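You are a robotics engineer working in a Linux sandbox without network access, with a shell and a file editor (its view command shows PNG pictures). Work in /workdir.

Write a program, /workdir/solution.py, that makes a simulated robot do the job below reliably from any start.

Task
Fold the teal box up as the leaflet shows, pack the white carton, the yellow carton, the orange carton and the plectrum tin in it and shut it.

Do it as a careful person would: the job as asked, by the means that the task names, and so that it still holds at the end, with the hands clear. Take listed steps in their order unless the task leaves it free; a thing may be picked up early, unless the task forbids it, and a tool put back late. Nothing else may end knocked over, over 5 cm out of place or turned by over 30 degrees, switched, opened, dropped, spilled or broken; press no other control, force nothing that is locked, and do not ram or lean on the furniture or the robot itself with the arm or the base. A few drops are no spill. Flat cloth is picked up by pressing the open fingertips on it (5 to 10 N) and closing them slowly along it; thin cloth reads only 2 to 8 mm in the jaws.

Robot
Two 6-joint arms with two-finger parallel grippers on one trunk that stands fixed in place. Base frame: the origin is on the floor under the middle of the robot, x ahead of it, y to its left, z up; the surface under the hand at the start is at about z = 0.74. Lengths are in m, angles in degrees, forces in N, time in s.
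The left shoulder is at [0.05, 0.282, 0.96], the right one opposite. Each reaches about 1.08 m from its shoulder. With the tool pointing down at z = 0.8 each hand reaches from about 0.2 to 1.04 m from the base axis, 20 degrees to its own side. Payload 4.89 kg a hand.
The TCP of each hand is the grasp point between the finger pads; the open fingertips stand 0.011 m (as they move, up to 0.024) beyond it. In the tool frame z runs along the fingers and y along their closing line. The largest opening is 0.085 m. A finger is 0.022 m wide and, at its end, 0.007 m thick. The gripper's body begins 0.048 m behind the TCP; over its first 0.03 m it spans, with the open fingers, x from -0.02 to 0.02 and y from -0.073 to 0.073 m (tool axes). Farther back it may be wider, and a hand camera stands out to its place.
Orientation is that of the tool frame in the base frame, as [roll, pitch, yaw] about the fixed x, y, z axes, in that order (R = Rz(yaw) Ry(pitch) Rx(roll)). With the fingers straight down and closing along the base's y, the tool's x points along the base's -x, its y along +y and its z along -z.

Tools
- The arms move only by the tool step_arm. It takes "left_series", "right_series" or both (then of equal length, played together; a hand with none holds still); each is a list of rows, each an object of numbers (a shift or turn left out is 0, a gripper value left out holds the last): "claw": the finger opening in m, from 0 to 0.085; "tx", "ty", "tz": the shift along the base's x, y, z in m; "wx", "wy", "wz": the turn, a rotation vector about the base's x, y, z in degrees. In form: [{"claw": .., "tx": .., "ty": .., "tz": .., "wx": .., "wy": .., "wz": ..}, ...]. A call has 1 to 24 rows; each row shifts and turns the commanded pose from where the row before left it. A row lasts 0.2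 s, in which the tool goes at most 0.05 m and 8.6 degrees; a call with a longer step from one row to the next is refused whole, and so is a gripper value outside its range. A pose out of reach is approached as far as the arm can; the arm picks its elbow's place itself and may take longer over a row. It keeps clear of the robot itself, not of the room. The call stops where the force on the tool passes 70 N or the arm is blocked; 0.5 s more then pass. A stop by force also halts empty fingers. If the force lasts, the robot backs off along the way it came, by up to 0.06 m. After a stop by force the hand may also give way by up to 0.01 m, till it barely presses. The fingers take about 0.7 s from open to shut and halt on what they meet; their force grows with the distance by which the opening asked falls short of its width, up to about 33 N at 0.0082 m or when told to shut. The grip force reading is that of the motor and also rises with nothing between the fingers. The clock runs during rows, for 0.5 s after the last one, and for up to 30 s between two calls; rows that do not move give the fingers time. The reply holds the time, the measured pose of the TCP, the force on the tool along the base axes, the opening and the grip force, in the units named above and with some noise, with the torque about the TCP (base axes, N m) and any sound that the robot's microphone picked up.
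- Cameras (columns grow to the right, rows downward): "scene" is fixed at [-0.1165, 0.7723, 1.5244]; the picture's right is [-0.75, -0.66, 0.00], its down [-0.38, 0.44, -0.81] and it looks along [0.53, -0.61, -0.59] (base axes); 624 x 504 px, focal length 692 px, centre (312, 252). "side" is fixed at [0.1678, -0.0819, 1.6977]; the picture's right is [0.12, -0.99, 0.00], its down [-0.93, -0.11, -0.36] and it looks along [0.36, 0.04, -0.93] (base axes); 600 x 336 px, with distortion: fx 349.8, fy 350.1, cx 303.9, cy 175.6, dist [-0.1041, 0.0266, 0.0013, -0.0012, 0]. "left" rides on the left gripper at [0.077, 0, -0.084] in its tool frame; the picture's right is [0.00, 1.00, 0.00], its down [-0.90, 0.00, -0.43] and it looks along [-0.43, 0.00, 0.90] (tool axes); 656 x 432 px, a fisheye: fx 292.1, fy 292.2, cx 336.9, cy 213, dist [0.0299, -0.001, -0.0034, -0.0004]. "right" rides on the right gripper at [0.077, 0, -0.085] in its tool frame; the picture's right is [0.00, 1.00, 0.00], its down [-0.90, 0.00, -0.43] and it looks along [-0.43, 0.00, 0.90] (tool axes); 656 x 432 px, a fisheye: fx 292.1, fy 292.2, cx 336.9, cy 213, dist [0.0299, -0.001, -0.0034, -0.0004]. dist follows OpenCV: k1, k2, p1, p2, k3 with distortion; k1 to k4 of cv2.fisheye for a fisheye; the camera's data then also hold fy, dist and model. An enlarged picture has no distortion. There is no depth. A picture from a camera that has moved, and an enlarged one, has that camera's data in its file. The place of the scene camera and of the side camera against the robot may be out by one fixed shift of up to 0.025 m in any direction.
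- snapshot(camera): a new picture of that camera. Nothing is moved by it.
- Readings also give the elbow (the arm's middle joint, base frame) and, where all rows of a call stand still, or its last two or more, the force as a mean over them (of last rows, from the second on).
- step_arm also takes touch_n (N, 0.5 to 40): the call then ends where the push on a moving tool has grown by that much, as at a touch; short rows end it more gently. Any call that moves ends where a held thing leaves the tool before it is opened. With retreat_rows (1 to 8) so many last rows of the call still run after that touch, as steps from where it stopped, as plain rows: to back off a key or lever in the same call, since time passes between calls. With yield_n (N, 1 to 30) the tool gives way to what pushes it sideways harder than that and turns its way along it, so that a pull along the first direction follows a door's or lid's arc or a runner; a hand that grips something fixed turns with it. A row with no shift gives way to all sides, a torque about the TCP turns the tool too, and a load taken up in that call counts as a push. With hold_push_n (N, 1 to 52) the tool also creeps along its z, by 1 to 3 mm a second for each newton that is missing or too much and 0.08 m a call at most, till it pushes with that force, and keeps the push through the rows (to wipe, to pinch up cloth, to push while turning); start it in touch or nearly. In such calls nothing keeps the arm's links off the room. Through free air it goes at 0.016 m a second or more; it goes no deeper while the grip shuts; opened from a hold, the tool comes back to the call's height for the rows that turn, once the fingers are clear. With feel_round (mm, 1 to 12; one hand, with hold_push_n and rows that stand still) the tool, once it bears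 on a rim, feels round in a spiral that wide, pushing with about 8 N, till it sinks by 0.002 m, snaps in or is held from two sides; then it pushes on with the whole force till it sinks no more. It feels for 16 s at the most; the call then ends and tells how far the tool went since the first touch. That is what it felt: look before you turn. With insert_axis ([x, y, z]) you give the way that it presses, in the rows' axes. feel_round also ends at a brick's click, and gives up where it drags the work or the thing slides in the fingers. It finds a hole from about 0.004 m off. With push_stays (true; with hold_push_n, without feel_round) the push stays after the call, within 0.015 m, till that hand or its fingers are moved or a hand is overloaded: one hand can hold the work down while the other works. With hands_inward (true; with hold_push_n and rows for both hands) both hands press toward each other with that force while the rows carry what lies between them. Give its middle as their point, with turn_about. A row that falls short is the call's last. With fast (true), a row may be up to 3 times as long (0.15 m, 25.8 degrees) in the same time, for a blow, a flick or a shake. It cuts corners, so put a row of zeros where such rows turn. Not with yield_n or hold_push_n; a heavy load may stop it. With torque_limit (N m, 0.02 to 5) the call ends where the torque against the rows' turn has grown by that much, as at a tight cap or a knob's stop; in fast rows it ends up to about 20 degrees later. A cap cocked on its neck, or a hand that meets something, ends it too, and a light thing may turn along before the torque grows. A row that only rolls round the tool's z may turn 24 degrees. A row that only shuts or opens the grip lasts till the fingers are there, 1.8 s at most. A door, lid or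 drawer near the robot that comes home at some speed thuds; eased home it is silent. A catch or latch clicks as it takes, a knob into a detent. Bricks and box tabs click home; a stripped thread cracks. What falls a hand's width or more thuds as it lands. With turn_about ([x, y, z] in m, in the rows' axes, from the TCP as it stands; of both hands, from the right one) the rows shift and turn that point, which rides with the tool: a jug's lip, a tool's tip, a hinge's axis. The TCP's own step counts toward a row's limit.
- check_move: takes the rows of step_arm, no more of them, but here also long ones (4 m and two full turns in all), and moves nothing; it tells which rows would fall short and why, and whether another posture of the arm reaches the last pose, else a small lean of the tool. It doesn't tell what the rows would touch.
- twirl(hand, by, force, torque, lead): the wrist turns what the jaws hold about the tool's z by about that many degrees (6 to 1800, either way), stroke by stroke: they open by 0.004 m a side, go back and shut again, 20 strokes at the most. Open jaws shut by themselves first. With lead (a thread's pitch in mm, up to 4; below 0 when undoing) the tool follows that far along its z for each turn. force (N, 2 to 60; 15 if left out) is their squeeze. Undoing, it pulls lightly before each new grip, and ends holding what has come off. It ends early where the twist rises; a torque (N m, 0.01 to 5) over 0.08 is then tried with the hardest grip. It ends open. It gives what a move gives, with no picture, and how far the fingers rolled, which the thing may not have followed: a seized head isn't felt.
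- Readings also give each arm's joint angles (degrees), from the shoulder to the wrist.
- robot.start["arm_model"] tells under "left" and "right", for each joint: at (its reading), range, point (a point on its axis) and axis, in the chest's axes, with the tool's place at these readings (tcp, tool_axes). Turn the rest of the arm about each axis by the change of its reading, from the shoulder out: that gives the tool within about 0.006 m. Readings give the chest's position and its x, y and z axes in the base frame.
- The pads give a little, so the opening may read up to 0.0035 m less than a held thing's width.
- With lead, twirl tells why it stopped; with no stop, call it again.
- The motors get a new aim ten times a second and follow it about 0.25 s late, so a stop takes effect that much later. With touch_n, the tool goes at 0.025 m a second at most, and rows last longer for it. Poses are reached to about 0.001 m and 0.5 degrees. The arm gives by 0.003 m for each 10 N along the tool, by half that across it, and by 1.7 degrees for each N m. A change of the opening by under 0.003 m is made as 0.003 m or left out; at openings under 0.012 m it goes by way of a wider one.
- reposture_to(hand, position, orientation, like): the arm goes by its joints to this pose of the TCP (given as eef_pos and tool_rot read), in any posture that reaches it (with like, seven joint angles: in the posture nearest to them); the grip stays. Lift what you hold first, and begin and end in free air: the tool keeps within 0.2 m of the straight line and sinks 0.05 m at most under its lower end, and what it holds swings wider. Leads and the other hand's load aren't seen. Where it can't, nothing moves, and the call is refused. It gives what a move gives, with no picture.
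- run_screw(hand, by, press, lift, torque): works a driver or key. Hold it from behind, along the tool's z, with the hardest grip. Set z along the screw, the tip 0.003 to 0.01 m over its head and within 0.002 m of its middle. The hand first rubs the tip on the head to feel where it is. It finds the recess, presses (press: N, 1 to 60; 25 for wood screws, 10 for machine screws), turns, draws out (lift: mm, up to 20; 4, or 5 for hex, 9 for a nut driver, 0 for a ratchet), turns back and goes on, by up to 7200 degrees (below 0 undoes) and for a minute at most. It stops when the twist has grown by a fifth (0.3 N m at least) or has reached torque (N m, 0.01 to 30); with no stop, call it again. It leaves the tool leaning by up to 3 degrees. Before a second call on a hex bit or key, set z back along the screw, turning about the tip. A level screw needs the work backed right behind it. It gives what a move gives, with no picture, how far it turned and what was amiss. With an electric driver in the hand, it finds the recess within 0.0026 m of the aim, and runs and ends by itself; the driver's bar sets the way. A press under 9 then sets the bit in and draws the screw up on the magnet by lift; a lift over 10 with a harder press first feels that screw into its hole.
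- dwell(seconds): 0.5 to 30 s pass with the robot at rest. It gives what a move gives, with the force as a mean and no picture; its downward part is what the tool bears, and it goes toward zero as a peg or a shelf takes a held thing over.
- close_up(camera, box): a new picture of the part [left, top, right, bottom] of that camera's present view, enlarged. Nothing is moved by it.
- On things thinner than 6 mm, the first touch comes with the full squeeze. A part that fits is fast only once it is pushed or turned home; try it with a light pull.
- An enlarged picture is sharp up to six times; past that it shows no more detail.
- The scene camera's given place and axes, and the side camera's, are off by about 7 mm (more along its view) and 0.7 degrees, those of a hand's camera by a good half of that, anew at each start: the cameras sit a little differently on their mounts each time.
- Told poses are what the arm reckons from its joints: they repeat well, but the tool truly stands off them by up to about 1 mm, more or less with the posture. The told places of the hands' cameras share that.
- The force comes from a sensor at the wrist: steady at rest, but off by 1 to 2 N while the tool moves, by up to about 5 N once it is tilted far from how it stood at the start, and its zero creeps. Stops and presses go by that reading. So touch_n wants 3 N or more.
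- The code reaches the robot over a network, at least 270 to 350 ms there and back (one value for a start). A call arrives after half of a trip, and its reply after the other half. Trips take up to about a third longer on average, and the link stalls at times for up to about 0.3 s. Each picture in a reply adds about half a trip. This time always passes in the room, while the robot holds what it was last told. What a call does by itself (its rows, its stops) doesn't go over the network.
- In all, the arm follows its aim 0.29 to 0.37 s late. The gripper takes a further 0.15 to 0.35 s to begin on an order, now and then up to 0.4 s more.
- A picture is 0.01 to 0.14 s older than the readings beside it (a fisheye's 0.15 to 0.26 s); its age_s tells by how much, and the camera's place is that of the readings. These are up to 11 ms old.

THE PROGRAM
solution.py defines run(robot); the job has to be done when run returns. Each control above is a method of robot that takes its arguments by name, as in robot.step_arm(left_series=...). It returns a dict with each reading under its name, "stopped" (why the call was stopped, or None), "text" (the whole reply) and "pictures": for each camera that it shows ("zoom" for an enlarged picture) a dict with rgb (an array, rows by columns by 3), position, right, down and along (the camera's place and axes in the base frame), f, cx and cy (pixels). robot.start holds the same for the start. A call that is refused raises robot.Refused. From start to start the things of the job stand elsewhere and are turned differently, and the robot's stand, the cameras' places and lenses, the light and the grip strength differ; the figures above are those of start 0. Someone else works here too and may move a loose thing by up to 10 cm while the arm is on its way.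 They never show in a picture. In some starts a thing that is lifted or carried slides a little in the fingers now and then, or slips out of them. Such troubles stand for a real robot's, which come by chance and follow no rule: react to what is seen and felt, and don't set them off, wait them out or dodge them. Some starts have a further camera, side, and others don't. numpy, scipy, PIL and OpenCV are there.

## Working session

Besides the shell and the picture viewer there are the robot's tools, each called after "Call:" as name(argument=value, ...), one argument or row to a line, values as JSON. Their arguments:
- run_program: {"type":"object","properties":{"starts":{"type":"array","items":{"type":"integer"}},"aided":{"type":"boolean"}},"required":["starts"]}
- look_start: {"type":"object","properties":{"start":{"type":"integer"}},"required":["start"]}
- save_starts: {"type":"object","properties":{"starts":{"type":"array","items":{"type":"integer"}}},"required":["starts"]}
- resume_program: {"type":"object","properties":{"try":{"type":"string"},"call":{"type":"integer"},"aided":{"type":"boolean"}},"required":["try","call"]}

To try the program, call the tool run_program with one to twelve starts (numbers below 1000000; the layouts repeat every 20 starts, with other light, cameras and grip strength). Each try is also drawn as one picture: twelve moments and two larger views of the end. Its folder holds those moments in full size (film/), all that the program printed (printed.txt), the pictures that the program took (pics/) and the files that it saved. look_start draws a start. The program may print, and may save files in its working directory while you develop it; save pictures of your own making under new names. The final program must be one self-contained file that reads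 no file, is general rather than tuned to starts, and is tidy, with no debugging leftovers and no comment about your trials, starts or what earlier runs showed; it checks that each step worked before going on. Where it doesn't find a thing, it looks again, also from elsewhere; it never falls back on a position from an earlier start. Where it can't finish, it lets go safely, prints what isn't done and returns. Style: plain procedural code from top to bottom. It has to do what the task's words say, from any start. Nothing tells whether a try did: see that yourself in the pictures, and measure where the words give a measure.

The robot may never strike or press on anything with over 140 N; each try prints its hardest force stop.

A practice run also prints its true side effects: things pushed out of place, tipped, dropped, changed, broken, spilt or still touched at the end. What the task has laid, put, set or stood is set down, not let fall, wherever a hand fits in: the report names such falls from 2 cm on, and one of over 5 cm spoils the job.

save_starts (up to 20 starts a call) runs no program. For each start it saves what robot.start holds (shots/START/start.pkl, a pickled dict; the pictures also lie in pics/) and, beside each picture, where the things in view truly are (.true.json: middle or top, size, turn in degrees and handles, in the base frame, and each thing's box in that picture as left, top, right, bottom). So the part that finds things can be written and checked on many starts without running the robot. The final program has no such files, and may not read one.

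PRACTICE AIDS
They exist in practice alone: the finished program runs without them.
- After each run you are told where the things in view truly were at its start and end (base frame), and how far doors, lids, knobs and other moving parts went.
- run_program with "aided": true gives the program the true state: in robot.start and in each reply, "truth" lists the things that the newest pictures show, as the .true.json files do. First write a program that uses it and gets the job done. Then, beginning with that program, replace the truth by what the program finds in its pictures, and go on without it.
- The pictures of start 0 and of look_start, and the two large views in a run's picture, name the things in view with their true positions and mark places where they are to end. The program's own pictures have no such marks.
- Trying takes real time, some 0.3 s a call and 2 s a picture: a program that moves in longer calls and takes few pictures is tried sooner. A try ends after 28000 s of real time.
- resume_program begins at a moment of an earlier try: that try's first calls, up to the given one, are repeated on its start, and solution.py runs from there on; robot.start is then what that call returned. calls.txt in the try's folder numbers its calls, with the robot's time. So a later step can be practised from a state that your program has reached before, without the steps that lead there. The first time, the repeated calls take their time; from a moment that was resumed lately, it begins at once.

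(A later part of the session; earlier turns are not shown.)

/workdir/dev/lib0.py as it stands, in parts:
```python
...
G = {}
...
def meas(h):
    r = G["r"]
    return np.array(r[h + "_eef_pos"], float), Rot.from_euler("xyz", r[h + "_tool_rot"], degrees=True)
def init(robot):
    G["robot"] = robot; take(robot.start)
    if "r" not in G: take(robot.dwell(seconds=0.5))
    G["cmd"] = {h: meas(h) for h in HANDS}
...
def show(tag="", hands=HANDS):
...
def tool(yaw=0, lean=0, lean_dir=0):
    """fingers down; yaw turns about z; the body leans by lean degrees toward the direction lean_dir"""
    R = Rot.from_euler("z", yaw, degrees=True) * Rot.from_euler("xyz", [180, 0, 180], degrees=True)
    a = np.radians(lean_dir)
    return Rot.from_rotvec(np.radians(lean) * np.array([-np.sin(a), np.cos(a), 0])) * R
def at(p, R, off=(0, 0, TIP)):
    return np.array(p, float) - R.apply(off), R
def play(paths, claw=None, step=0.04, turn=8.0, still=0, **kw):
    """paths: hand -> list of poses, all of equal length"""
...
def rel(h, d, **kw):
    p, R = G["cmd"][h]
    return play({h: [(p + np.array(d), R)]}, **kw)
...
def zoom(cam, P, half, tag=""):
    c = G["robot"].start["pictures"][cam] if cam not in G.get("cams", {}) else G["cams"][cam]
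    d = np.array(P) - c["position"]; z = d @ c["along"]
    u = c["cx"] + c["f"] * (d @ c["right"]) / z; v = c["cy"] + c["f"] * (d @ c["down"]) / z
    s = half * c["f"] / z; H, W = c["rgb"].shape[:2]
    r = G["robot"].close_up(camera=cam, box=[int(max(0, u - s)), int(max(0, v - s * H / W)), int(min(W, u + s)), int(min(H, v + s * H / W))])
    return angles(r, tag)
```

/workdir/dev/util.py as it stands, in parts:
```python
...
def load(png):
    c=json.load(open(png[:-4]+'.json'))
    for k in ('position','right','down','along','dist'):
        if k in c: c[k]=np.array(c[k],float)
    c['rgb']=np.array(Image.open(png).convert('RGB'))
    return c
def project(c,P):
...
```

Call:
run_program(
  starts=[14],
  aided=true,
)

```text
start 14: the program ran to its end; ended at 21 s after 12 calls; force stops 0; side effects: po box is still touched; picture: runs/004_start14/film.png
truly, at the start (base frame, m): teal box middle [0.545, 0.079, 0.741], turned -90.0 degrees; white carton middle [0.551, 0.324, 0.75], turned 2.0 degrees; teal box inside top [0.546, 0.079, 0.743], turned -90.0 degrees; yellow carton middle [0.644, 0.361, 0.75], turned -96.0 degrees; orange carton middle [0.617, -0.242, 0.75], turned 21.0 degrees; plectrum tin middle [0.573, -0.141, 0.748], turned -16.0 degrees; teal box left side middle [0.545, 0.194, 0.741], turned to 0.0 degrees (shut 90.0, open 0.0); teal box left back ear middle [0.626, 0.193, 0.741], turned to 0.0 degrees (shut 90.0, open 0.0); teal box left front ear middle [0.461, 0.194, 0.741], turned to -0.0 degrees (shut 90.0, open 0.0); teal box left lid wing middle [0.706, 0.182, 0.741], turned to 0.0 degrees (shut 90.0, open 0.0); teal box right back ear middle [0.625, -0.035, 0.741], turned to 0.0 degrees (shut 90.0, open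 0.0); teal box right lid wing middle [0.705, -0.025, 0.741], turned to 0.0 degrees (shut 90.0, open 0.0); teal box right side middle [0.544, -0.035, 0.741], turned to 0.0 degrees (shut 90.0, open 0.0); teal box back wall middle [0.626, 0.079, 0.741], turned to -0.0 degrees (shut 90.0, open 0.0); teal box front wall middle [0.463, 0.08, 0.741], turned to -0.0 degrees (shut 90.0, open 0.0); teal box right front ear middle [0.46, -0.034, 0.741], turned to -0.0 degrees (shut 90.0, open 0.0)
truly, at the end (base frame, m): teal box middle [0.545, 0.079, 0.741], turned -90.0 degrees; white carton middle [0.551, 0.324, 0.75], turned 2.0 degrees; teal box inside top [0.546, 0.079, 0.743], turned -90.0 degrees; yellow carton middle [0.644, 0.361, 0.75], turned -96.0 degrees; orange carton middle [0.617, -0.242, 0.75], turned 21.0 degrees; plectrum tin middle [0.573, -0.141, 0.748], turned -16.0 degrees; teal box right side middle [0.544, -0.035, 0.741], turned to -0.0 degrees (shut 90.0, open 0.0); teal box left side middle [0.545, 0.194, 0.742], turned to 0.0 degrees (shut 90.0, open 0.0); teal box right back ear middle [0.625, -0.035, 0.742], turned to 0.0 degrees (shut 90.0, open 0.0); teal box front wall middle [0.463, 0.08, 0.741], turned to -0.0 degrees (shut 90.0, open 0.0); teal box back wall middle [0.626, 0.079, 0.741], turned to -0.0 degrees (shut 90.0, open 0.0); teal box right front ear middle [0.46, -0.034, 0.741], turned to -0.0 degrees (shut 90.0, open 0.0); teal box left back ear middle [0.626, 0.193, 0.742], turned to 0.0 degrees (shut 90.0, open 0.0); teal box left front ear middle [0.461, 0.194, 0.741], turned to -0.0 degrees (shut 90.0, open 0.0); teal box wall top middle [0.437, 0.08, 0.741], turned to -0.0 degrees (shut 90.0, open 0.0); teal box inner wall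 middle [0.411, 0.08, 0.741], turned to 0.0 degrees (shut 90.0, open 0.0)
truly, parts that move: teal box left side turns from 90 (shut) to 0 (open) degrees: 0 at the start, 0 to 0 on the way, 0 at the end; teal box left back ear turns from 90 (shut) to 0 (open) degrees: 0 at the start, 0 to 0 on the way, 0 at the end; teal box left front ear turns from 90 (shut) to 0 (open) degrees: -0 at the start, -0 to -0 on the way, -0 at the end; teal box left lid wing turns from 90 (shut) to 0 (open) degrees: 0 at the start, 0 to 0 on the way, 0 at the end; teal box right back ear turns from 90 (shut) to 0 (open) degrees: 0 at the start, 0 to 0 on the way, 0 at the end; teal box right lid wing turns from 90 (shut) to 0 (open) degrees: 0 at the start, 0 to 0 on the way, 0 at the end; teal box right side turns from 90 (shut) to 0 (open) degrees: 0 at the start, 0 to 0 on the way, -0 at the end; teal box back wall turns from 90 (shut) to 0 (open) degrees: -0 at the start, -0 to -0 on the way, -0 at the end
ft_gripper_force: 33.0
left_joint angles: [7.5, 31.0, 0.0, 120.6, 155.2, 65.2, 8.5]
left_elbow: [0.2761, 0.385, 1.324]
right_eef_pos: [0.5442, -0.0707, 0.7839]
right_tool_rot: [-179.9, -0.1, -180.0]
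right_ft_force: [0.4, -0.3, 0.3]
right_ft_torque: [0.06, 0.03, 0.01]
right_opening: 0.0
right_gripper_force: 33.2
right_joint angles: [22.9, 31.8, 0.0, 107.0, 138.7, 90.0, 22.9]
right_elbow: [0.2641, -0.3267, 1.3211]
left joints allow a turn about the tool's z of: [180.0, -160.0]
chest position: [-0.0001, -0.0001, 0.96]
chest axes: [[1.0, 0.0, 0.0], [0.0, 1.0, 0.0], [0.0, 0.0, 1.0]]
stopped in row 10 (left hand): the force on the tool changed by as much as was asked; the commanded pose now lies on the row's line, as far along as the tool got
[right touch] t=9.2 | l tip [544.1911 108.5575 745.1486] err [-0.1  0.   0.2] F [0.7, 0.3, 0.9] o 0.0 | r tip [543.7581 -70.7419 739.9001] err [0. 0. 0.] F [0.1, 0.2, 1.0] o 0.0 STOP stopped in row 13 (right hand): the force on the tool changed by as much as was asked; the commanded pose now lies on the row's line, as far along as the tool got
[still] t=11.1 | l tip [544.1911 108.5575 745.1486] err [-0.1  0.   0.2] F [0.24, 0.69, 0.55] o 0.0 | r tip [543.6581 -70.7419 739.9001] err [-0.1  0.   0. ] F [-0.01, -0.03, 0.49] o 0.0
[up] t=13.0 | l tip [544.1911 108.5575 745.1486] err [-0.1  0.   0.2] F [0.14, 0.73, 0.53] o 0.0 | r tip [543.6581 -70.7419 739.9001] err [-0.1  0.  -0.5] F [-0.03, -0.03, 0.41] o 0.0
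[up] t=14.8 | l tip [544.1911 108.5575 745.1486] err [-0.1  0.   0.2] F [0.14, 0.78, 0.49] o 0.0 | r tip [543.8581 -70.7419 741.1001] err [0.1 0.  0.2] F [-0.04, -0.04, 0.3] o 0.0
[up] t=16.7 | l tip [544.1911 108.5575 745.1486] err [-0.1  0.   0.2] F [0.15, 0.78, 0.47] o 0.0 | r tip [543.8581 -70.7419 741.0001] err [ 0.1  0.  -0.4] F [-0.02, -0.02, 0.27] o 0.0
[up] t=18.7 | l tip [544.1911 108.5575 745.1486] err [-0.1  0.   0.2] F [0.16, 0.75, 0.45] o 0.0 | r tip [543.9581 -70.8419 742.2001] err [ 0.2 -0.1  0.3] F [-0.03, 0.05, 0.03] o 0.0
<a> ([0.545, 0.079, 0.741], -90.0, 0) {'right side': 0.0, 'left side': 0.0, 'right back ear': 0.0, 'front wall': 0.0, 'back wall': -0.0, 'right front ear': 0.0, 'left back ear': 0.0, 'left front ear': -0.0, 'wall top': -0.0, 'inner wall': 0.0}
<a> ([0.545, 0.079, 0.741], -90.0, 0) {'right side': -0.0, 'left side': 0.0, 'right back ear': 0.0, 'front wall': 0.0, 'back wall': -0.0, 'right front ear': 0.0, 'left back ear': 0.0, 'left front ear': -0.0, 'wall top': -0.0, 'inner wall': 0.0}
```

```bash
cd /workdir; grep -v "^left\|^right\|^chest" runs/004_start14/printed.txt | cut -c1-400| head -20; cat runs/004_start14/calls.txt; cat > dev/mont.py <<'EOF'
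import sys,glob,os
from PIL import Image, ImageDraw
fs=[]
cols=int(sys.argv[1]); w=int(sys.argv[2])
for a in sys.argv[3:]: fs+=sorted(glob.glob(a))
ims=[Image.open(f).convert('RGB') for f in fs]
ims=[im.resize((w,int(im.size[1]*w/im.size[0])),Image.LANCZOS) for im in ims]
rows=[ims[i:i+cols] for i in range(0,len(ims),cols)]
m=Image.new('RGB',(cols*w,sum(max(i.size[1] for i in r) for r in rows)))
d=ImageDraw.Draw(m); y=0; k=0
for r in rows:
    for j,im in enumerate(r):
        m.paste(im,(j*w,y)); d.text((j*w+3,y+3),os.path.basename(fs[k])[:-4],fill=(255,255,0)); k+=1
    y+=max(i.size[1] for i in r)
m.save('/tmp/m.png')
EOF
python3 dev/mont.py 2 640 'runs/004_start14/pics/0[1-9]*.png'
```

```text
[above] t=2.9 | l tip [543.9733 108.6953 769.731 ] err [-0.7 -0.3 -0.3] F [0.66, -0.29, -0.16] o 0.0 | r tip [544.0581 -70.6419 759.7001] err [-0.5  0.4 -0.3] F [0.58, 0.27, 0.02] o 0.0
t: 2.9
[left touch] t=5.8 | l tip [544.2734 108.5574 744.9486] err [0. 0. 0.] F [0.2, 0.6, 1.9] o 0.0 | r tip [544.1581 -70.7419 759.9001] err [-0.4  0.3 -0.1] F [0.4, -0.3, 0.3] o 0.0 STOP stopped in row 10 (left hand): the force on the tool changed by as much as was asked; the commanded pose now lies on the row's line, as far along as the tool got
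t: 5.8
stopped in row 10 (left hand): the force on the tool changed by as much as was asked; the commanded pose now lies on the row's line, as far along as the tool got
[right touch] t=9.2 | l tip [544.1911 108.5575 745.1486] err [-0.1  0.   0.2] F [0.7, 0.3, 0.9] o 0.0 | r tip [543.7581 -70.7419 739.9001] err [0. 0. 0.] F [0.1, 0.2, 1.0] o 0.0 STOP stopped in row 13 (right hand): the force on the tool changed by as much as was asked; the commanded pose now lies on the row's line, as far along as the tool got
[still] t=11.1 | l tip [544.1911 108.5575 745.1486] err [-0.1  0.   0.2] F [0.24, 0.69, 0.55] o 0.0 | r tip [543.6581 -70.7419 739.9001] err [-0.1  0.   0. ] F [-0.01, -0.03, 0.49] o 0.0
[up] t=13.0 | l tip [544.1911 108.5575 745.1486] err [-0.1  0.   0.2] F [0.14, 0.73, 0.53] o 0.0 | r tip [543.6581 -70.7419 739.9001] err [-0.1  0.  -0.5] F [-0.03, -0.03, 0.41] o 0.0
[up] t=14.8 | l tip [544.1911 108.5575 745.1486] err [-0.1  0.   0.2] F [0.14, 0.78, 0.49] o 0.0 | r tip [543.8581 -70.7419 741.1001] err [0.1 0.  0.2] F [-0.04, -0.04, 0.3] o 0.0
[up] t=16.7 | l tip [544.1911 108.5575 745.1486] err [-0.1  0.   0.2] F [0.15, 0.78, 0.47] o 0.0 | r tip [543.8581 -70.7419 741.0001] err [ 0.1  0.  -0.4] F [-0.02, -0.02, 0.27] o 0.0
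[up] t=18.7 | l tip [544.1911 108.5575 745.1486] err [-0.1  0.   0.2] F [0.16, 0.75, 0.45] o 0.0 | r tip [543.9581 -70.8419 742.2001] err [ 0.2 -0.1  0.3] F [-0.03, 0.05, 0.03] o 0.0
<a> ([0.545, 0.079, 0.741], -90.0, 0) {'right side': 0.0, 'left side': 0.0, 'right back ear': 0.0, 'front wall': 0.0, 'back wall': -0.0, 'right front ear': 0.0, 'left back ear': 0.0, 'left front ear': -0.0, 'wall top': -0.0, 'inner wall': 0.0}
<a> ([0.545, 0.079, 0.741], -90.0, 0) {'right side': -0.0, 'left side': 0.0, 'right back ear': 0.0, 'front wall': 0.0, 'back wall': -0.0, 'right front ear': 0.0, 'left back ear': 0.0, 'left front ear': -0.0, 'wall top': -0.0, 'inner wall': 0.0}
1 2.9 s step_arm
2 5.8 s step_arm
3 9.2 s step_arm
4 11.1 s step_arm
5 13.0 s step_arm
6 14.8 s step_arm
7 16.7 s step_arm
8 18.7 s step_arm
9 19.2 s close_up
10 19.9 s close_up
11 20.5 s snapshot
12 21.1 s snapshot
```

View /tmp/m.png

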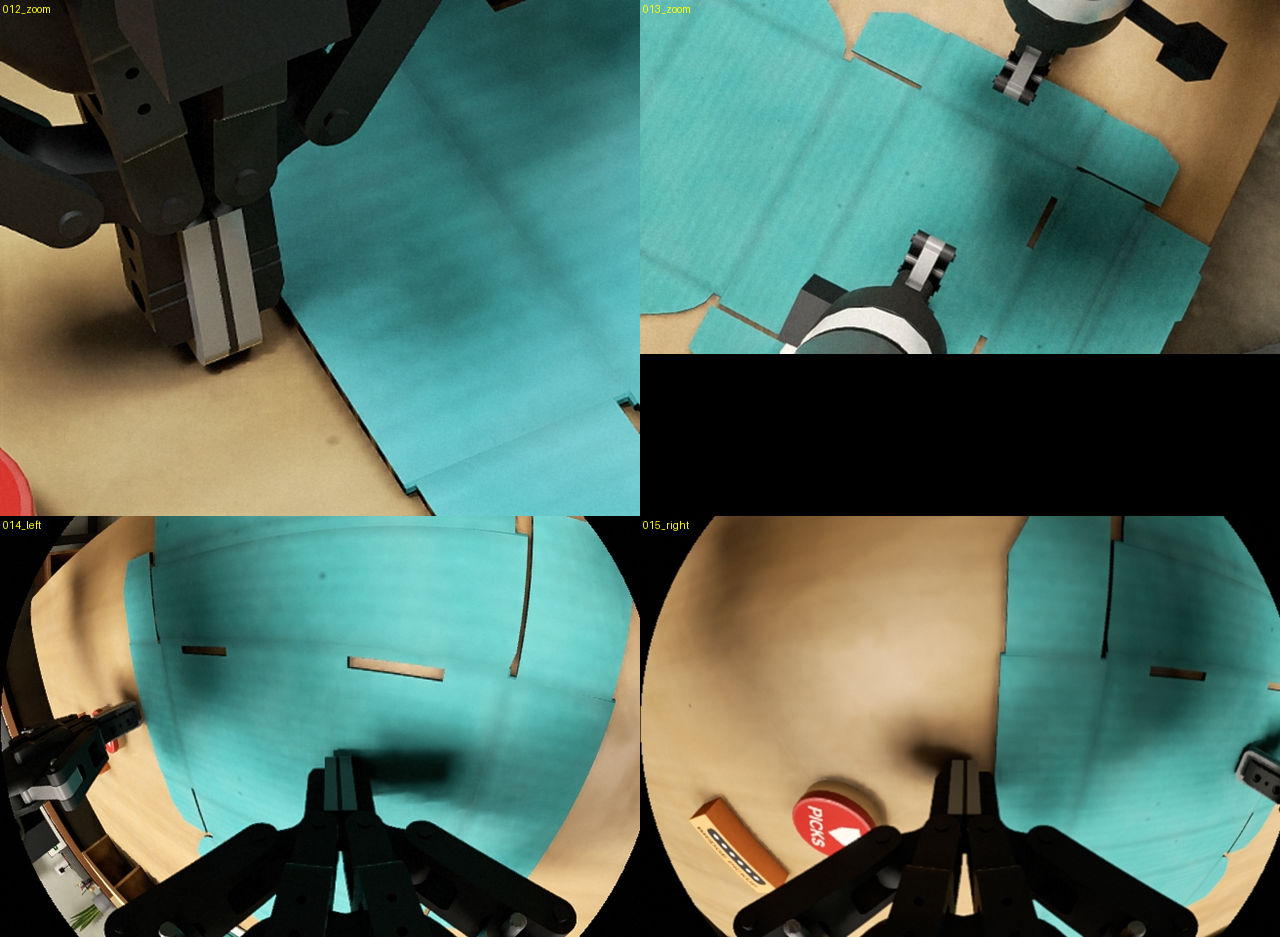

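```bash
cd /workdir; cat > dev/e1.py <<'EOF'
def run(robot):
    init(robot)
    RL = tool(0, 90, 90)
    RR = tool(0, 25.5, 0)
    P = np.array([0.55, 0.0, 0.86])
    cam = P + [0, 0.05, 0.30]
    play({"left": [at(P + [0, 0.2, 0.08], RL, (0,0,0))]}, still=2); show("a")
    play({"left": [at(P, RL, (0,0,0))], "right": [at(cam, RR, (0.077, 0, -0.085))]}, still=2); show("a")
    for roll, claw in ((0, 0.085), (0, 0.04), (0, 0), (90, 0)):
        play({"left": [at(P, RL * Rot.from_euler("z", roll, degrees=True), (0,0,0))]}, claw={"left": claw}, still=6); show("b")
        robot.close_up(camera="right", box=[237, 113, 437, 313])
        print(json.dumps([list(meas("left")[0]), meas("left")[1].as_matrix().tolist()]))
    robot.snapshot(camera="right")
EOF
cat dev/lib0.py dev/e1.py > solution.py
```

```text
(no output)
```

Call:
run_program(
  starts=[14],
)

```text
start 14: the program ran to its end; ended at 23 s after 11 calls; force stops 0; side effects: none; picture: runs/005_start14/film.png
truly, at the start (base frame, m): teal box middle [0.545, 0.079, 0.741], turned -90.0 degrees; white carton middle [0.551, 0.324, 0.75], turned 2.0 degrees; teal box inside top [0.546, 0.079, 0.743], turned -90.0 degrees; yellow carton middle [0.644, 0.361, 0.75], turned -96.0 degrees; orange carton middle [0.617, -0.242, 0.75], turned 21.0 degrees; plectrum tin middle [0.573, -0.141, 0.748], turned -16.0 degrees; teal box left side middle [0.545, 0.194, 0.741], turned to 0.0 degrees (shut 90.0, open 0.0); teal box left back ear middle [0.626, 0.193, 0.741], turned to 0.0 degrees (shut 90.0, open 0.0); teal box left front ear middle [0.461, 0.194, 0.741], turned to -0.0 degrees (shut 90.0, open 0.0); teal box left lid wing middle [0.706, 0.182, 0.741], turned to 0.0 degrees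 (shut 90.0, open 0.0); teal box right back ear middle [0.625, -0.035, 0.741], turned to 0.0 degrees (shut 90.0, open 0.0); teal box right lid wing middle [0.705, -0.025, 0.741], turned to 0.0 degrees (shut 90.0, open 0.0); teal box right side middle [0.544, -0.035, 0.741], turned to 0.0 degrees (shut 90.0, open 0.0); teal box back wall middle [0.626, 0.079, 0.741], turned to -0.0 degrees (shut 90.0, open 0.0); teal box front wall middle [0.463, 0.08, 0.741], turned to -0.0 degrees (shut 90.0, open 0.0); teal box right front ear middle [0.46, -0.034, 0.741], turned to -0.0 degrees (shut 90.0, open 0.0)
truly, at the end (base frame, m): teal box middle [0.545, 0.079, 0.741], turned -90.0 degrees; white carton middle [0.551, 0.324, 0.75], turned 2.0 degrees; teal box inside top [0.546, 0.079, 0.743], turned -90.0 degrees; yellow carton middle [0.644, 0.361, 0.75], turned -96.0 degrees; orange carton middle [0.617, -0.242, 0.75], turned 21.0 degrees; plectrum tin middle [0.573, -0.141, 0.748], turned -16.0 degrees; teal box right side middle [0.544, -0.035, 0.741], turned to 0.0 degrees (shut 90.0, open 0.0); teal box right back ear middle [0.625, -0.035, 0.741], turned to 0.0 degrees (shut 90.0, open 0.0); teal box right front ear middle [0.46, -0.034, 0.741], turned to -0.0 degrees (shut 90.0, open 0.0); teal box back wall middle [0.626, 0.079, 0.741], turned to -0.0 degrees (shut 90.0, open 0.0); teal box front wall middle [0.463, 0.08, 0.741], turned to -0.0 degrees (shut 90.0, open 0.0); teal box wall top middle [0.437, 0.08, 0.741], turned to -0.0 degrees (shut 90.0, open 0.0); teal box right lid wing middle [0.705, -0.025, 0.741], turned to 0.0 degrees (shut 90.0, open 0.0); teal box inner wall middle [0.411, 0.08, 0.741], turned to -0.0 degrees (shut 90.0, open 0.0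); teal box lid middle [0.703, 0.079, 0.741], turned to -0.0 degrees (shut 90.0, open 0.0); teal box left side middle [0.545, 0.194, 0.741], turned to 0.0 degrees (shut 90.0, open 0.0)
truly, parts that move: teal box left side turns from 90 (shut) to 0 (open) degrees: 0 at the start, 0 to 0 on the way, 0 at the end; teal box left back ear turns from 90 (shut) to 0 (open) degrees: 0 at the start, 0 to 0 on the way, 0 at the end; teal box left front ear turns from 90 (shut) to 0 (open) degrees: -0 at the start, -0 to -0 on the way, -0 at the end; teal box left lid wing turns from 90 (shut) to 0 (open) degrees: 0 at the start, 0 to 0 on the way, 0 at the end; teal box right back ear turns from 90 (shut) to 0 (open) degrees: 0 at the start, 0 to 0 on the way, 0 at the end; teal box right lid wing turns from 90 (shut) to 0 (open) degrees: 0 at the start, 0 to 0 on the way, 0 at the end; teal box right side turns from 90 (shut) to 0 (open) degrees: 0 at the start, 0 to 0 on the way, 0 at the end; teal box back wall turns from 90 (shut) to 0 (open) degrees: -0 at the start, -0 to -0 on the way, -0 at the end
[a] t=3.7 | l tip [549.6582 176.0001 939.5581] err [-0.3  0.  -0.4] F [1.56, 0.1, 0.76] o 0.0852 | r tip [ 653.5 -241.7  986.2] err [0.  0.1 0.1] F [-0.11, -0.13, -0.08] o 0.0852
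[a] t=6.7 | l tip [549.9582 -23.2999 859.6581] err [ 0.   0.7 -0.3] F [1.68, -0.04, -0.01] o 0.0852 | r tip [ 572.168   49.922 1028.138] err [-0.4  0.  -0.3] F [1.86, -0.47, 0.3] o 0.0852
[b] t=9.2 | l tip [549.9582 -23.2999 859.6581] err [ 0.   0.7 -0.3] F [1.29, 0.49, 0.12] o 0.0852 | r tip [ 572.2678   49.8639 1028.238 ] err [-0.3 -0.1 -0.2] F [2.31, -0.96, -0.18] o 0.0852
[[0.55, 0.0007, 0.8597], [[-0.9999969538288952, 0.0017483692204342816, -0.0017422795411466538], [0.00174532570761188, 0.0017422795411464645, -0.9999969591454639], [-0.001745328365898309, -0.9999969538288952, -0.0017453257076116655]]]
[b] t=12.9 | l tip [549.1582 -23.8999 859.6581] err [-0.8  0.1 -0.3] F [1.29, 0.41, 0.29] o 0.0404 | r tip [ 572.3678   49.8639 1028.238 ] err [-0.2 -0.1 -0.2] F [2.29, -0.97, -0.16] o 0.0852
[[0.5492, 0.0001, 0.8597], [[-0.9999969538288952, 0.0017483692204342816, -0.0017422795411466538], [0.00174532570761188, 0.0017422795411464645, -0.9999969591454639], [-0.001745328365898309, -0.9999969538288952, -0.0017453257076116655]]]
[b] t=16.5 | l tip [549.1582 -23.8999 859.6581] err [-0.8  0.1 -0.3] F [1.25, 0.42, 0.26] o 0.0 | r tip [ 572.3678   49.8639 1028.238 ] err [-0.2 -0.1 -0.2] F [2.3, -0.96, -0.14] o 0.0852
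[[0.5492, 0.0001, 0.8597], [[-0.9999969538288952, 0.0017483692204342816, -0.0017422795411466538], [0.00174532570761188, 0.0017422795411464645, -0.9999969591454639], [-0.001745328365898309, -0.9999969538288952, -0.0017453257076116655]]]
[b] t=21.8 | l tip [549.6582 -23.8994 859.6633] err [-0.3  0.1 -0.5] F [1.76, 0.27, 0.18] o 0.0 | r tip [ 572.3678   49.8639 1028.238 ] err [-0.2 -0.1 -0.2] F [2.33, -0.94, -0.16] o 0.0852
[[0.5497, 0.0001, 0.8595], [[-0.0015823117740900172, 0.9999972344338217, -0.0017399465960682425], [-0.006799579751534057, -0.0017506676033068325, -0.9999753501352645], [-0.9999756307053945, -0.0015704418646754759, 0.006802331048807508]]]
```

```bash
cd /workdir; cat > /tmp/a.py <<'EOF'
import sys; sys.path.insert(0,'dev')
from util import *
fs=sorted(glob.glob('runs/005_start14/pics/*zoom.png'))
L=[json.loads(l) for l in open('runs/005_start14/printed.txt') if l.startswith('[[')]
out=[]
for k,(f,(p,R)) in enumerate(zip(fs,L)):
    c=load(f); p=np.array(p); R=np.array(R); res=0.0003
    a=np.arange(-0.09,0.10,res); z=np.arange(-0.17,0.035,res)
    A,Z=np.meshgrid(a,z)
    if k<3:
        s=np.sign(R[2,0]) if abs(R[2,0])>.5 else 0
    # plane that faces the camera
    if abs(R[2,0])>0.5: Pl=np.stack([0*A+0.009*np.sign(R[2,0]),A,Z],-1); nm='y-z'
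    else: Pl=np.stack([A,0*A+0.007*np.sign(R[2,1]),Z],-1); nm='x-z'
    uv=project(c,Pl@R.T+p).astype(np.float32)
    im=cv2.remap(c['rgb'],uv[...,0],uv[...,1],cv2.INTER_CUBIC)
    im=(255*(im/255.)**0.55).astype(np.uint8)
    for x in np.arange(-0.08,0.1,0.02):
        u=int(round((x+0.09)/res)); cv2.line(im,(u,0),(u,im.shape[0]),(255,255,0),1); cv2.putText(im,'%d'%round(x*1000),(u+2,12),0,0.4,(255,255,255))
    for y in np.arange(-0.16,0.03,0.02):
        v=int(round((y+0.17)/res)); cv2.line(im,(0,v),(im.shape[1],v),(255,255,0),1); cv2.putText(im,'%d'%round(y*1000),(2,v-2),0,0.4,(255,255,255))
    out.append(im)
Image.fromarray(np.vstack([np.hstack(out[:2]),np.hstack(out[2:])])).save('/tmp/m.png')
EOF
python3 /tmp/a.py
```

```text
(no output)
```

View /tmp/m.png

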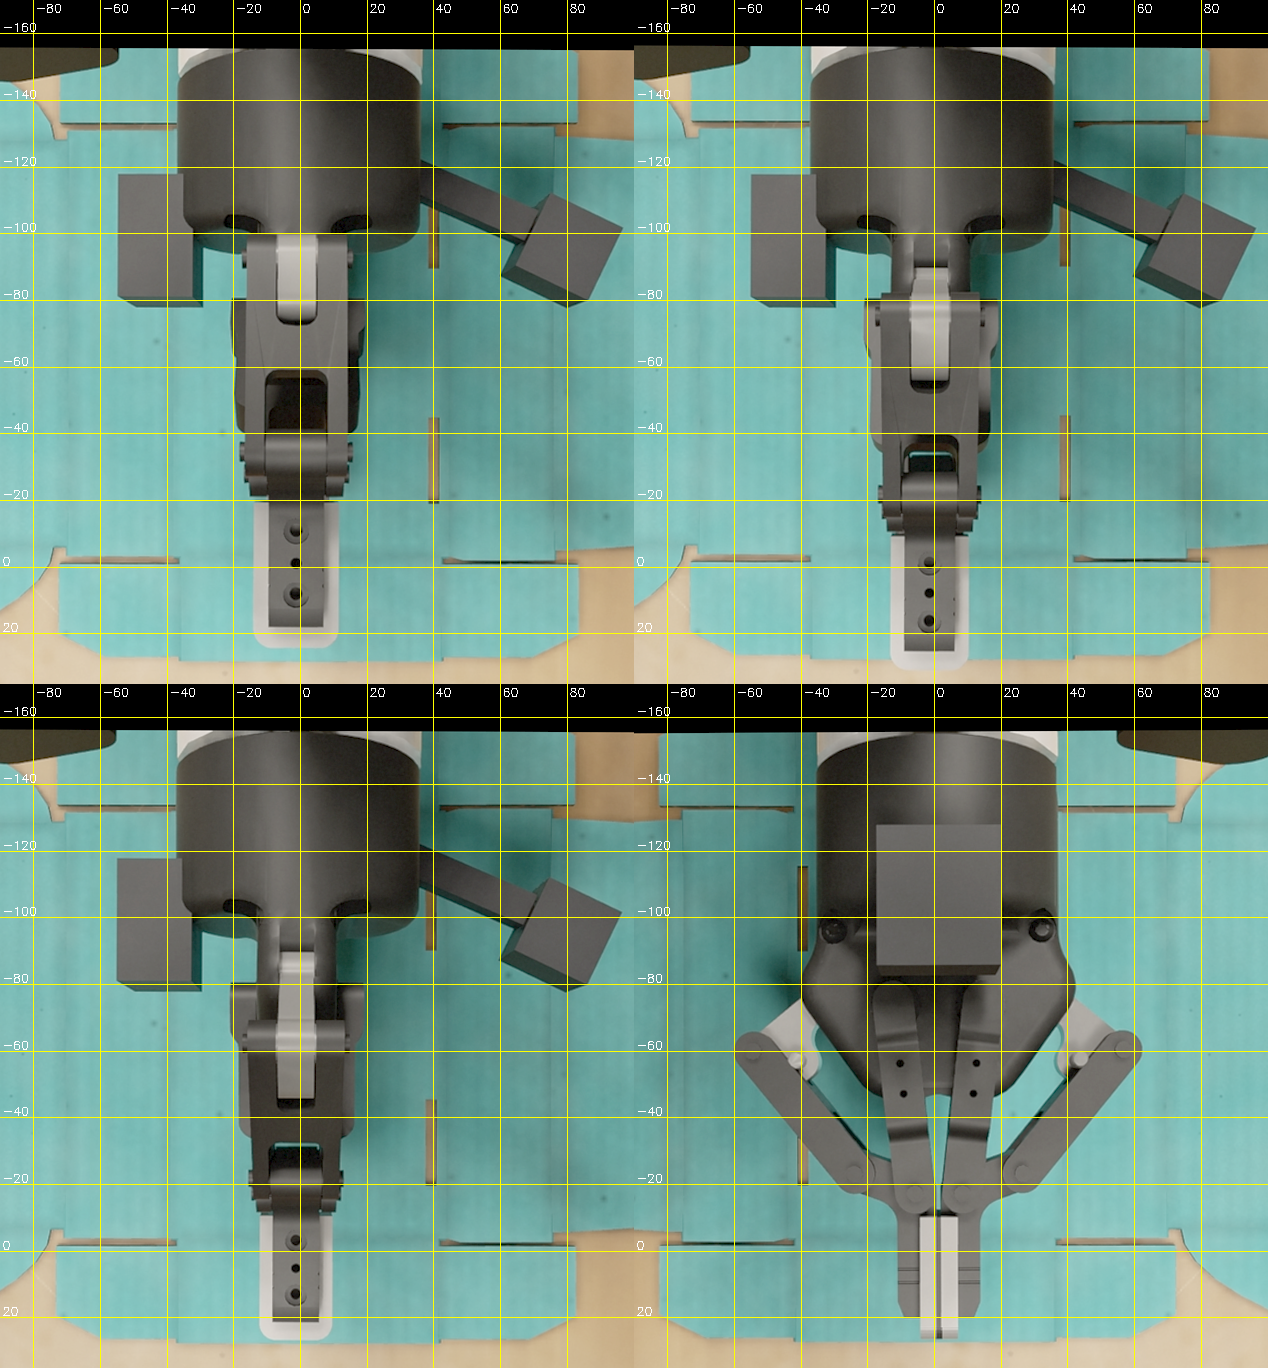

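```bash
cd /workdir; cat > dev/e1.py <<'EOF'
def run(robot):
    init(robot)
    C = np.array([0.5446, 0.079, 0.74])
    RL = tool(-90, 15, 90); RR = tool(90, 0, 0)
    play({"left": [at(C + [0, 0.02, 0.02], RL)], "right": [at(C + [0, -0.154, 0.01], RR)]}, claw={"left": 0, "right": 0}, still=2); show("above")
    r = rel("left", [0, 0, -0.03], touch_n=5, step=0.003); show("left touch")
    rel("left", [0, 0, -0.005], still=2); show("press")
    r = rel("right", [0, 0, -0.02], touch_n=3, step=0.002); show("right touch")
    rel("right", [0, 0, 0.0006], still=2); show("up")
    r = rel("right", [0, 0.012, 0], touch_n=3, step=0.001); show("edge")
    zoom("scene", C + [0, -0.12, 0.02], 0.07, "a")
    p0 = G["cmd"]["right"][0].copy()
    for a in (0, 5, 10, 20, 30, 45, 60):
        s, c = np.sin(np.radians(a)), np.cos(np.radians(a))
        play({"right": [(p0 + [0, 0.045 - 0.0438 * c, 0.0438 * s], RR)]}, step=0.003, still=2); show(f"a{a}")
        zoom("scene", C + [0, -0.12, 0.02], 0.07, "a")
    rel("right", [0, -0.01, 0.0], step=0.003, still=2); show("back")
    zoom("scene", C + [0, -0.12, 0.02], 0.07, "a")
EOF
cat dev/lib0.py dev/e1.py > solution.py
```

```text
(no output)
```

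Call:
run_program(
  starts=[14],
  aided=true,
)

```text
start 14: the program ran to its end; ended at 38 s after 23 calls; force stops 0; side effects: po box is still touched; picture: runs/006_start14/film.png
truly, at the start (base frame, m): teal box middle [0.545, 0.079, 0.741], turned -90.0 degrees; white carton middle [0.551, 0.324, 0.75], turned 2.0 degrees; teal box inside top [0.546, 0.079, 0.743], turned -90.0 degrees; yellow carton middle [0.644, 0.361, 0.75], turned -96.0 degrees; orange carton middle [0.617, -0.242, 0.75], turned 21.0 degrees; plectrum tin middle [0.573, -0.141, 0.748], turned -16.0 degrees; teal box left side middle [0.545, 0.194, 0.741], turned to 0.0 degrees (shut 90.0, open 0.0); teal box left back ear middle [0.626, 0.193, 0.741], turned to 0.0 degrees (shut 90.0, open 0.0); teal box left front ear middle [0.461, 0.194, 0.741], turned to -0.0 degrees (shut 90.0, open 0.0); teal box left lid wing middle [0.706, 0.182, 0.741], turned to 0.0 degrees (shut 90.0, open 0.0); teal box right back ear middle [0.625, -0.035, 0.741], turned to 0.0 degrees (shut 90.0, open 0.0); teal box right lid wing middle [0.705, -0.025, 0.741], turned to 0.0 degrees (shut 90.0, open 0.0); teal box right side middle [0.544, -0.035, 0.741], turned to 0.0 degrees (shut 90.0, open 0.0); teal box back wall middle [0.626, 0.079, 0.741], turned to -0.0 degrees (shut 90.0, open 0.0); teal box front wall middle [0.463, 0.08, 0.741], turned to -0.0 degrees (shut 90.0, open 0.0); teal box right front ear middle [0.46, -0.034, 0.741], turned to -0.0 degrees (shut 90.0, open 0.0)
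truly, at the end (base frame, m): teal box middle [0.545, 0.086, 0.741], turned -91.0 degrees; white carton middle [0.551, 0.324, 0.75], turned 2.0 degrees; teal box inside top [0.547, 0.086, 0.743], turned -91.0 degrees; yellow carton middle [0.644, 0.361, 0.75], turned -96.0 degrees; orange carton middle [0.617, -0.242, 0.75], turned 21.0 degrees; plectrum tin middle [0.573, -0.141, 0.748], turned -16.0 degrees; teal box right side middle [0.544, -0.028, 0.742], turned to 1.4 degrees (shut 90.0, open 0.0); teal box front wall middle [0.463, 0.087, 0.742], turned to 0.0 degrees (shut 90.0, open 0.0); teal box back wall middle [0.627, 0.085, 0.741], turned to -0.0 degrees (shut 90.0, open 0.0); teal box left side middle [0.546, 0.2, 0.742], turned to 0.0 degrees (shut 90.0, open 0.0); teal box right back ear middle [0.625, -0.029, 0.742], turned to 0.0 degrees (shut 90.0, open 0.0); teal box right front ear middle [0.46, -0.027, 0.742], turned to 0.0 degrees (shut 90.0, open 0.0); teal box wall top middle [0.437, 0.087, 0.742], turned to -0.0 degrees (shut 90.0, open 0.0); teal box left back ear middle [0.627, 0.199, 0.742], turned to 0.0 degrees (shut 90.0, open 0.0); teal box left front ear middle [0.462, 0.201, 0.742], turned to 0.0 degrees (shut 90.0, open 0.0); teal box inner wall middle [0.412, 0.087, 0.742], turned to -0.0 degrees (shut 90.0, open 0.0)
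truly, parts that move: teal box left side turns from 90 (shut) to 0 (open) degrees: 0 at the start, 0 to 0 on the way, 0 at the end; teal box left back ear turns from 90 (shut) to 0 (open) degrees: 0 at the start, 0 to 0 on the way, 0 at the end; teal box left front ear turns from 90 (shut) to 0 (open) degrees: -0 at the start, -0 to -0 on the way, 0 at the end; teal box left lid wing turns from 90 (shut) to 0 (open) degrees: 0 at the start, 0 to 0 on the way, 0 at the end; teal box right back ear turns from 90 (shut) to 0 (open) degrees: 0 at the start, 0 to 0 on the way, 0 at the end; teal box right lid wing turns from 90 (shut) to 0 (open) degrees: 0 at the start, 0 to 0 on the way, 0 at the end; teal box right side turns from 90 (shut) to 0 (open) degrees: 0 at the start, 0 to 1.4 on the way, 1.4 at the end; teal box back wall turns from 90 (shut) to 0 (open) degrees: -0 at the start, -0 to -0 on the way, -0 at the end
46.2071] err [0.1 0.1 5. ] F [0.91, 0.85, 1.28] o 0.0 | r tip [543.8001 -61.4419 748.3   ] err [ 0.2 -0.4 -0.2] F [0.17, 0.12, -0.29] o 0.0
<a> ([0.545, 0.086, 0.741], -91.0, 0) {'right side': 1.4, 'front wall': 0.0, 'back wall': -0.0, 'right back ear': 0.0, 'right front ear': 0.0, 'left side': 0.0, 'wall top': -0.0, 'left back ear': 0.0, 'left front ear': 0.0, 'inner wall': -0.0}
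[a20] t=25.5 | l tip [544.5055  99.329  746.2071] err [0.1 0.1 5. ] F [0.9, 0.82, 1.31] o 0.0 | r tip [544.2001 -59.3419 755.2   ] err [ 0.6 -0.2 -0.7] F [0.57, -0.29, -0.2] o 0.0
<a> ([0.545, 0.086, 0.741], -91.0, 0) {'right side': 1.4, 'front wall': 0.0, 'back wall': -0.0, 'right back ear': 0.0, 'right front ear': 0.0, 'left side': 0.0, 'wall top': -0.0, 'left back ear': 0.0, 'left front ear': 0.0, 'inner wall': -0.0}
[a30] t=28.2 | l tip [544.4055  99.229  746.2071] err [0. 0. 5.] F [0.91, 0.74, 1.33] o 0.0 | r tip [544.4001 -55.8419 762.6   ] err [ 0.8  0.  -0.2] F [0.49, -0.24, -0.51] o 0.0
<a> ([0.545, 0.086, 0.741], -91.0, 0) {'right side': 1.4, 'front wall': 0.0, 'back wall': -0.0, 'right back ear': 0.0, 'left side': 0.0, 'right front ear': 0.0, 'wall top': -0.0, 'left back ear': 0.0, 'left front ear': 0.0, 'inner wall': -0.0}
[a45] t=31.3 | l tip [544.4055  99.229  746.2071] err [0. 0. 5.] F [0.89, 0.78, 1.3] o 0.0 | r tip [543.7001 -49.1419 771.7   ] err [ 0.1 -0.2 -0.2] F [-0.05, -0.43, -0.12] o 0.0
<a> ([0.545, 0.086, 0.741], -91.0, 0) {'right side': 1.4, 'front wall': 0.0, 'back wall': -0.0, 'left side': 0.0, 'right back ear': 0.0, 'right front ear': 0.0, 'wall top': -0.0, 'left back ear': 0.0, 'left front ear': 0.0, 'inner wall': -0.0}
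[a60] t=34.2 | l tip [544.4055  99.229  746.2071] err [0. 0. 5.] F [0.86, 0.71, 1.31] o 0.0 | r tip [543.8001 -39.9419 778.3   ] err [ 0.2 -0.1 -0.5] F [0.09, -0.23, -0.39] o 0.0
<a> ([0.545, 0.086, 0.741], -91.0, 0) {'right side': 1.4, 'front wall': 0.0, 'back wall': -0.0, 'left side': 0.0, 'right back ear': 0.0, 'right front ear': 0.0, 'wall top': -0.0, 'left back ear': 0.0, 'left front ear': 0.0, 'inner wall': -0.0}
[back] t=37.1 | l tip [544.4055  99.229  746.2071] err [0. 0. 5.] F [0.83, 0.66, 1.34] o 0.0 | r tip [544.2001 -49.5419 778.3   ] err [ 0.6  0.3 -0.5] F [0.25, 0.05, -0.14] o 0.0
<a> ([0.545, 0.086, 0.741], -91.0, 0) {'right side': 1.4, 'front wall': 0.0, 'back wall': -0.0, 'left side': 0.0, 'right back ear': 0.0, 'right front ear': 0.0, 'wall top': -0.0, 'left back ear': 0.0, 'left front ear': 0.0, 'inner wall': -0.0}
```

```bash
cd /workdir; grep "^\[" runs/006_start14/printed.txt | cut -c1-260| head -9; python3 dev/mont.py 2 600 'runs/006_start14/pics/01[0-5]*.png'
```

```text
[above] t=3.7 | l tip [544.3054  99.0885 760.0179] err [-0.2  0.1  0. ] F [0.6, -0.01, -0.09] o 0.0 | r tip [544.1001 -74.9419 749.6   ] err [-0.5  0.1 -0.4] F [0.48, -0.08, 0.1] o 0.0
[left touch] t=6.2 | l tip [544.4055  99.229  746.2071] err [0. 0. 0.] F [1.0, 0.5, 1.0] o 0.0 | r tip [544.1001 -74.9419 749.7   ] err [-0.5  0.1 -0.3] F [0.3, -0.4, 0.4] o 0.0 STOP stopped in row 8 (left hand): the force on the tool changed by as much as was
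[press] t=7.8 | l tip [544.4473  99.2289 745.807 ] err [0.  0.  4.6] F [-2.01, 1.11, 11.55] o 0.0 | r tip [543.9001 -74.9419 749.8   ] err [-0.7  0.1 -0.2] F [0.33, -0.29, 0.37] o 0.0
[right touch] t=10.3 | l tip [544.5055  99.229  746.2071] err [0.1 0.  5. ] F [0.8, 0.4, 1.5] o 0.0 | r tip [543.6001 -74.9419 740.3   ] err [0. 0. 0.] F [0.3, -0.2, 0.8] o 0.0 STOP stopped in row 8 (right hand): the force on the tool changed by as much as was
[up] t=12.0 | l tip [544.4055  99.229  746.2071] err [0. 0. 5.] F [0.87, 0.5, 1.43] o 0.0 | r tip [543.6001 -74.9419 740.3   ] err [ 0.   0.  -0.6] F [0.18, -0.29, 0.63] o 0.0
[edge] t=15.5 | l tip [544.4055  99.329  746.3071] err [0.  0.1 5.1] F [0.3, 1.1, 1.5] o 0.0 | r tip [543.9001 -62.8838 740.4001] err [ 0.3  0.1 -0.5] F [0.4, -1.8, 0.7] o 0.0
[a0] t=17.7 | l tip [544.4055  99.329  746.2071] err [0.  0.1 5. ] F [0.73, 1.13, 1.32] o 0.0 | r tip [544.4001 -62.1419 740.6   ] err [ 0.8 -0.4 -0.3] F [0.07, -1.82, 0.52] o 0.0
[a5] t=20.2 | l tip [544.5055  99.329  746.2071] err [0.1 0.1 5. ] F [0.88, 0.96, 1.29] o 0.0 | r tip [543.7001 -61.4419 744.4   ] err [ 0.1  0.1 -0.3] F [0.2, -0.69, -0.16] o 0.0
[a10] t=22.8 | l tip [544.5055  99.329  746.2071] err [0.1 0.1 5. ] F [0.91, 0.85, 1.28] o 0.0 | r tip [543.8001 -61.4419 748.3   ] err [ 0.2 -0.4 -0.2] F [0.17, 0.12, -0.29] o 0.0
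```

View /tmp/m.png

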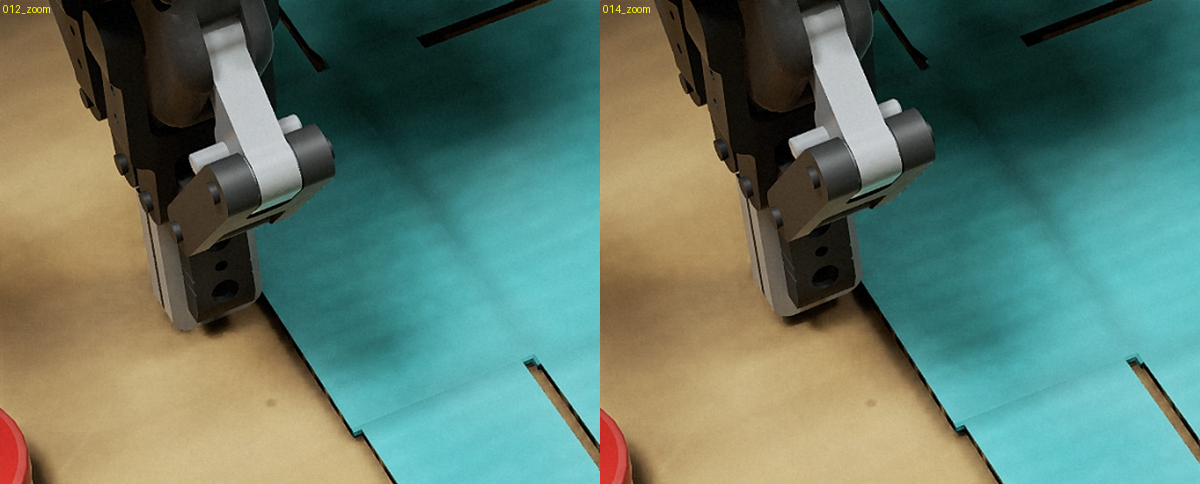

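```bash
cd /workdir; cat > dev/e1.py <<'EOF'
def run(robot):
    init(robot)
    C = np.array([0.5446, 0.079, 0.74])
    RL = tool(-90, 15, 90); RR = tool(90, 0, 0)
    play({"left": [at(C + [0, 0.02, 0.02], RL)], "right": [at(C + [0, -0.154, 0.01], RR)]}, claw={"left": 0, "right": 0}, still=2); show("above")
    r = rel("left", [0, 0, -0.03], touch_n=5, step=0.003); show("left touch")
    rel("left", [0, 0, 0], still=3, hold_push_n=20, push_stays=True); show("press"); print(G["r"]["text"][-300:])
    r = rel("right", [0, 0, -0.02], touch_n=3, step=0.002); show("right touch")
    rel("right", [0, 0, 0.0003], still=2); show("up")
    r = rel("right", [0, 0.012, 0], touch_n=3, step=0.001); show("edge")
    zoom("scene", C + [0, -0.12, 0.02], 0.07, "a")
    p0 = G["cmd"]["right"][0].copy()
    def arc(a):
        s, c = np.sin(np.radians(a)), np.cos(np.radians(a))
        return (p0 + [0, 0.045 - 0.0435 * c, 0.0435 * s], RR)
    for aa in ((0, 0, 3, 6, 10), (15, 20), (25, 30), (35, 40, 45), (50, 55, 60)):
        play({"right": [arc(a) for a in aa]}, step=0.003, still=2); show(f"a{aa}")
        zoom("scene", C + [0, -0.12, 0.02], 0.07, "a")
    rel("right", [0, -0.01, 0.0], step=0.003, still=2); show("back")
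    zoom("scene", C + [0, -0.12, 0.02], 0.07, "a")
EOF
cat dev/lib0.py dev/e1.py > solution.py
```

```text
(no output)
```

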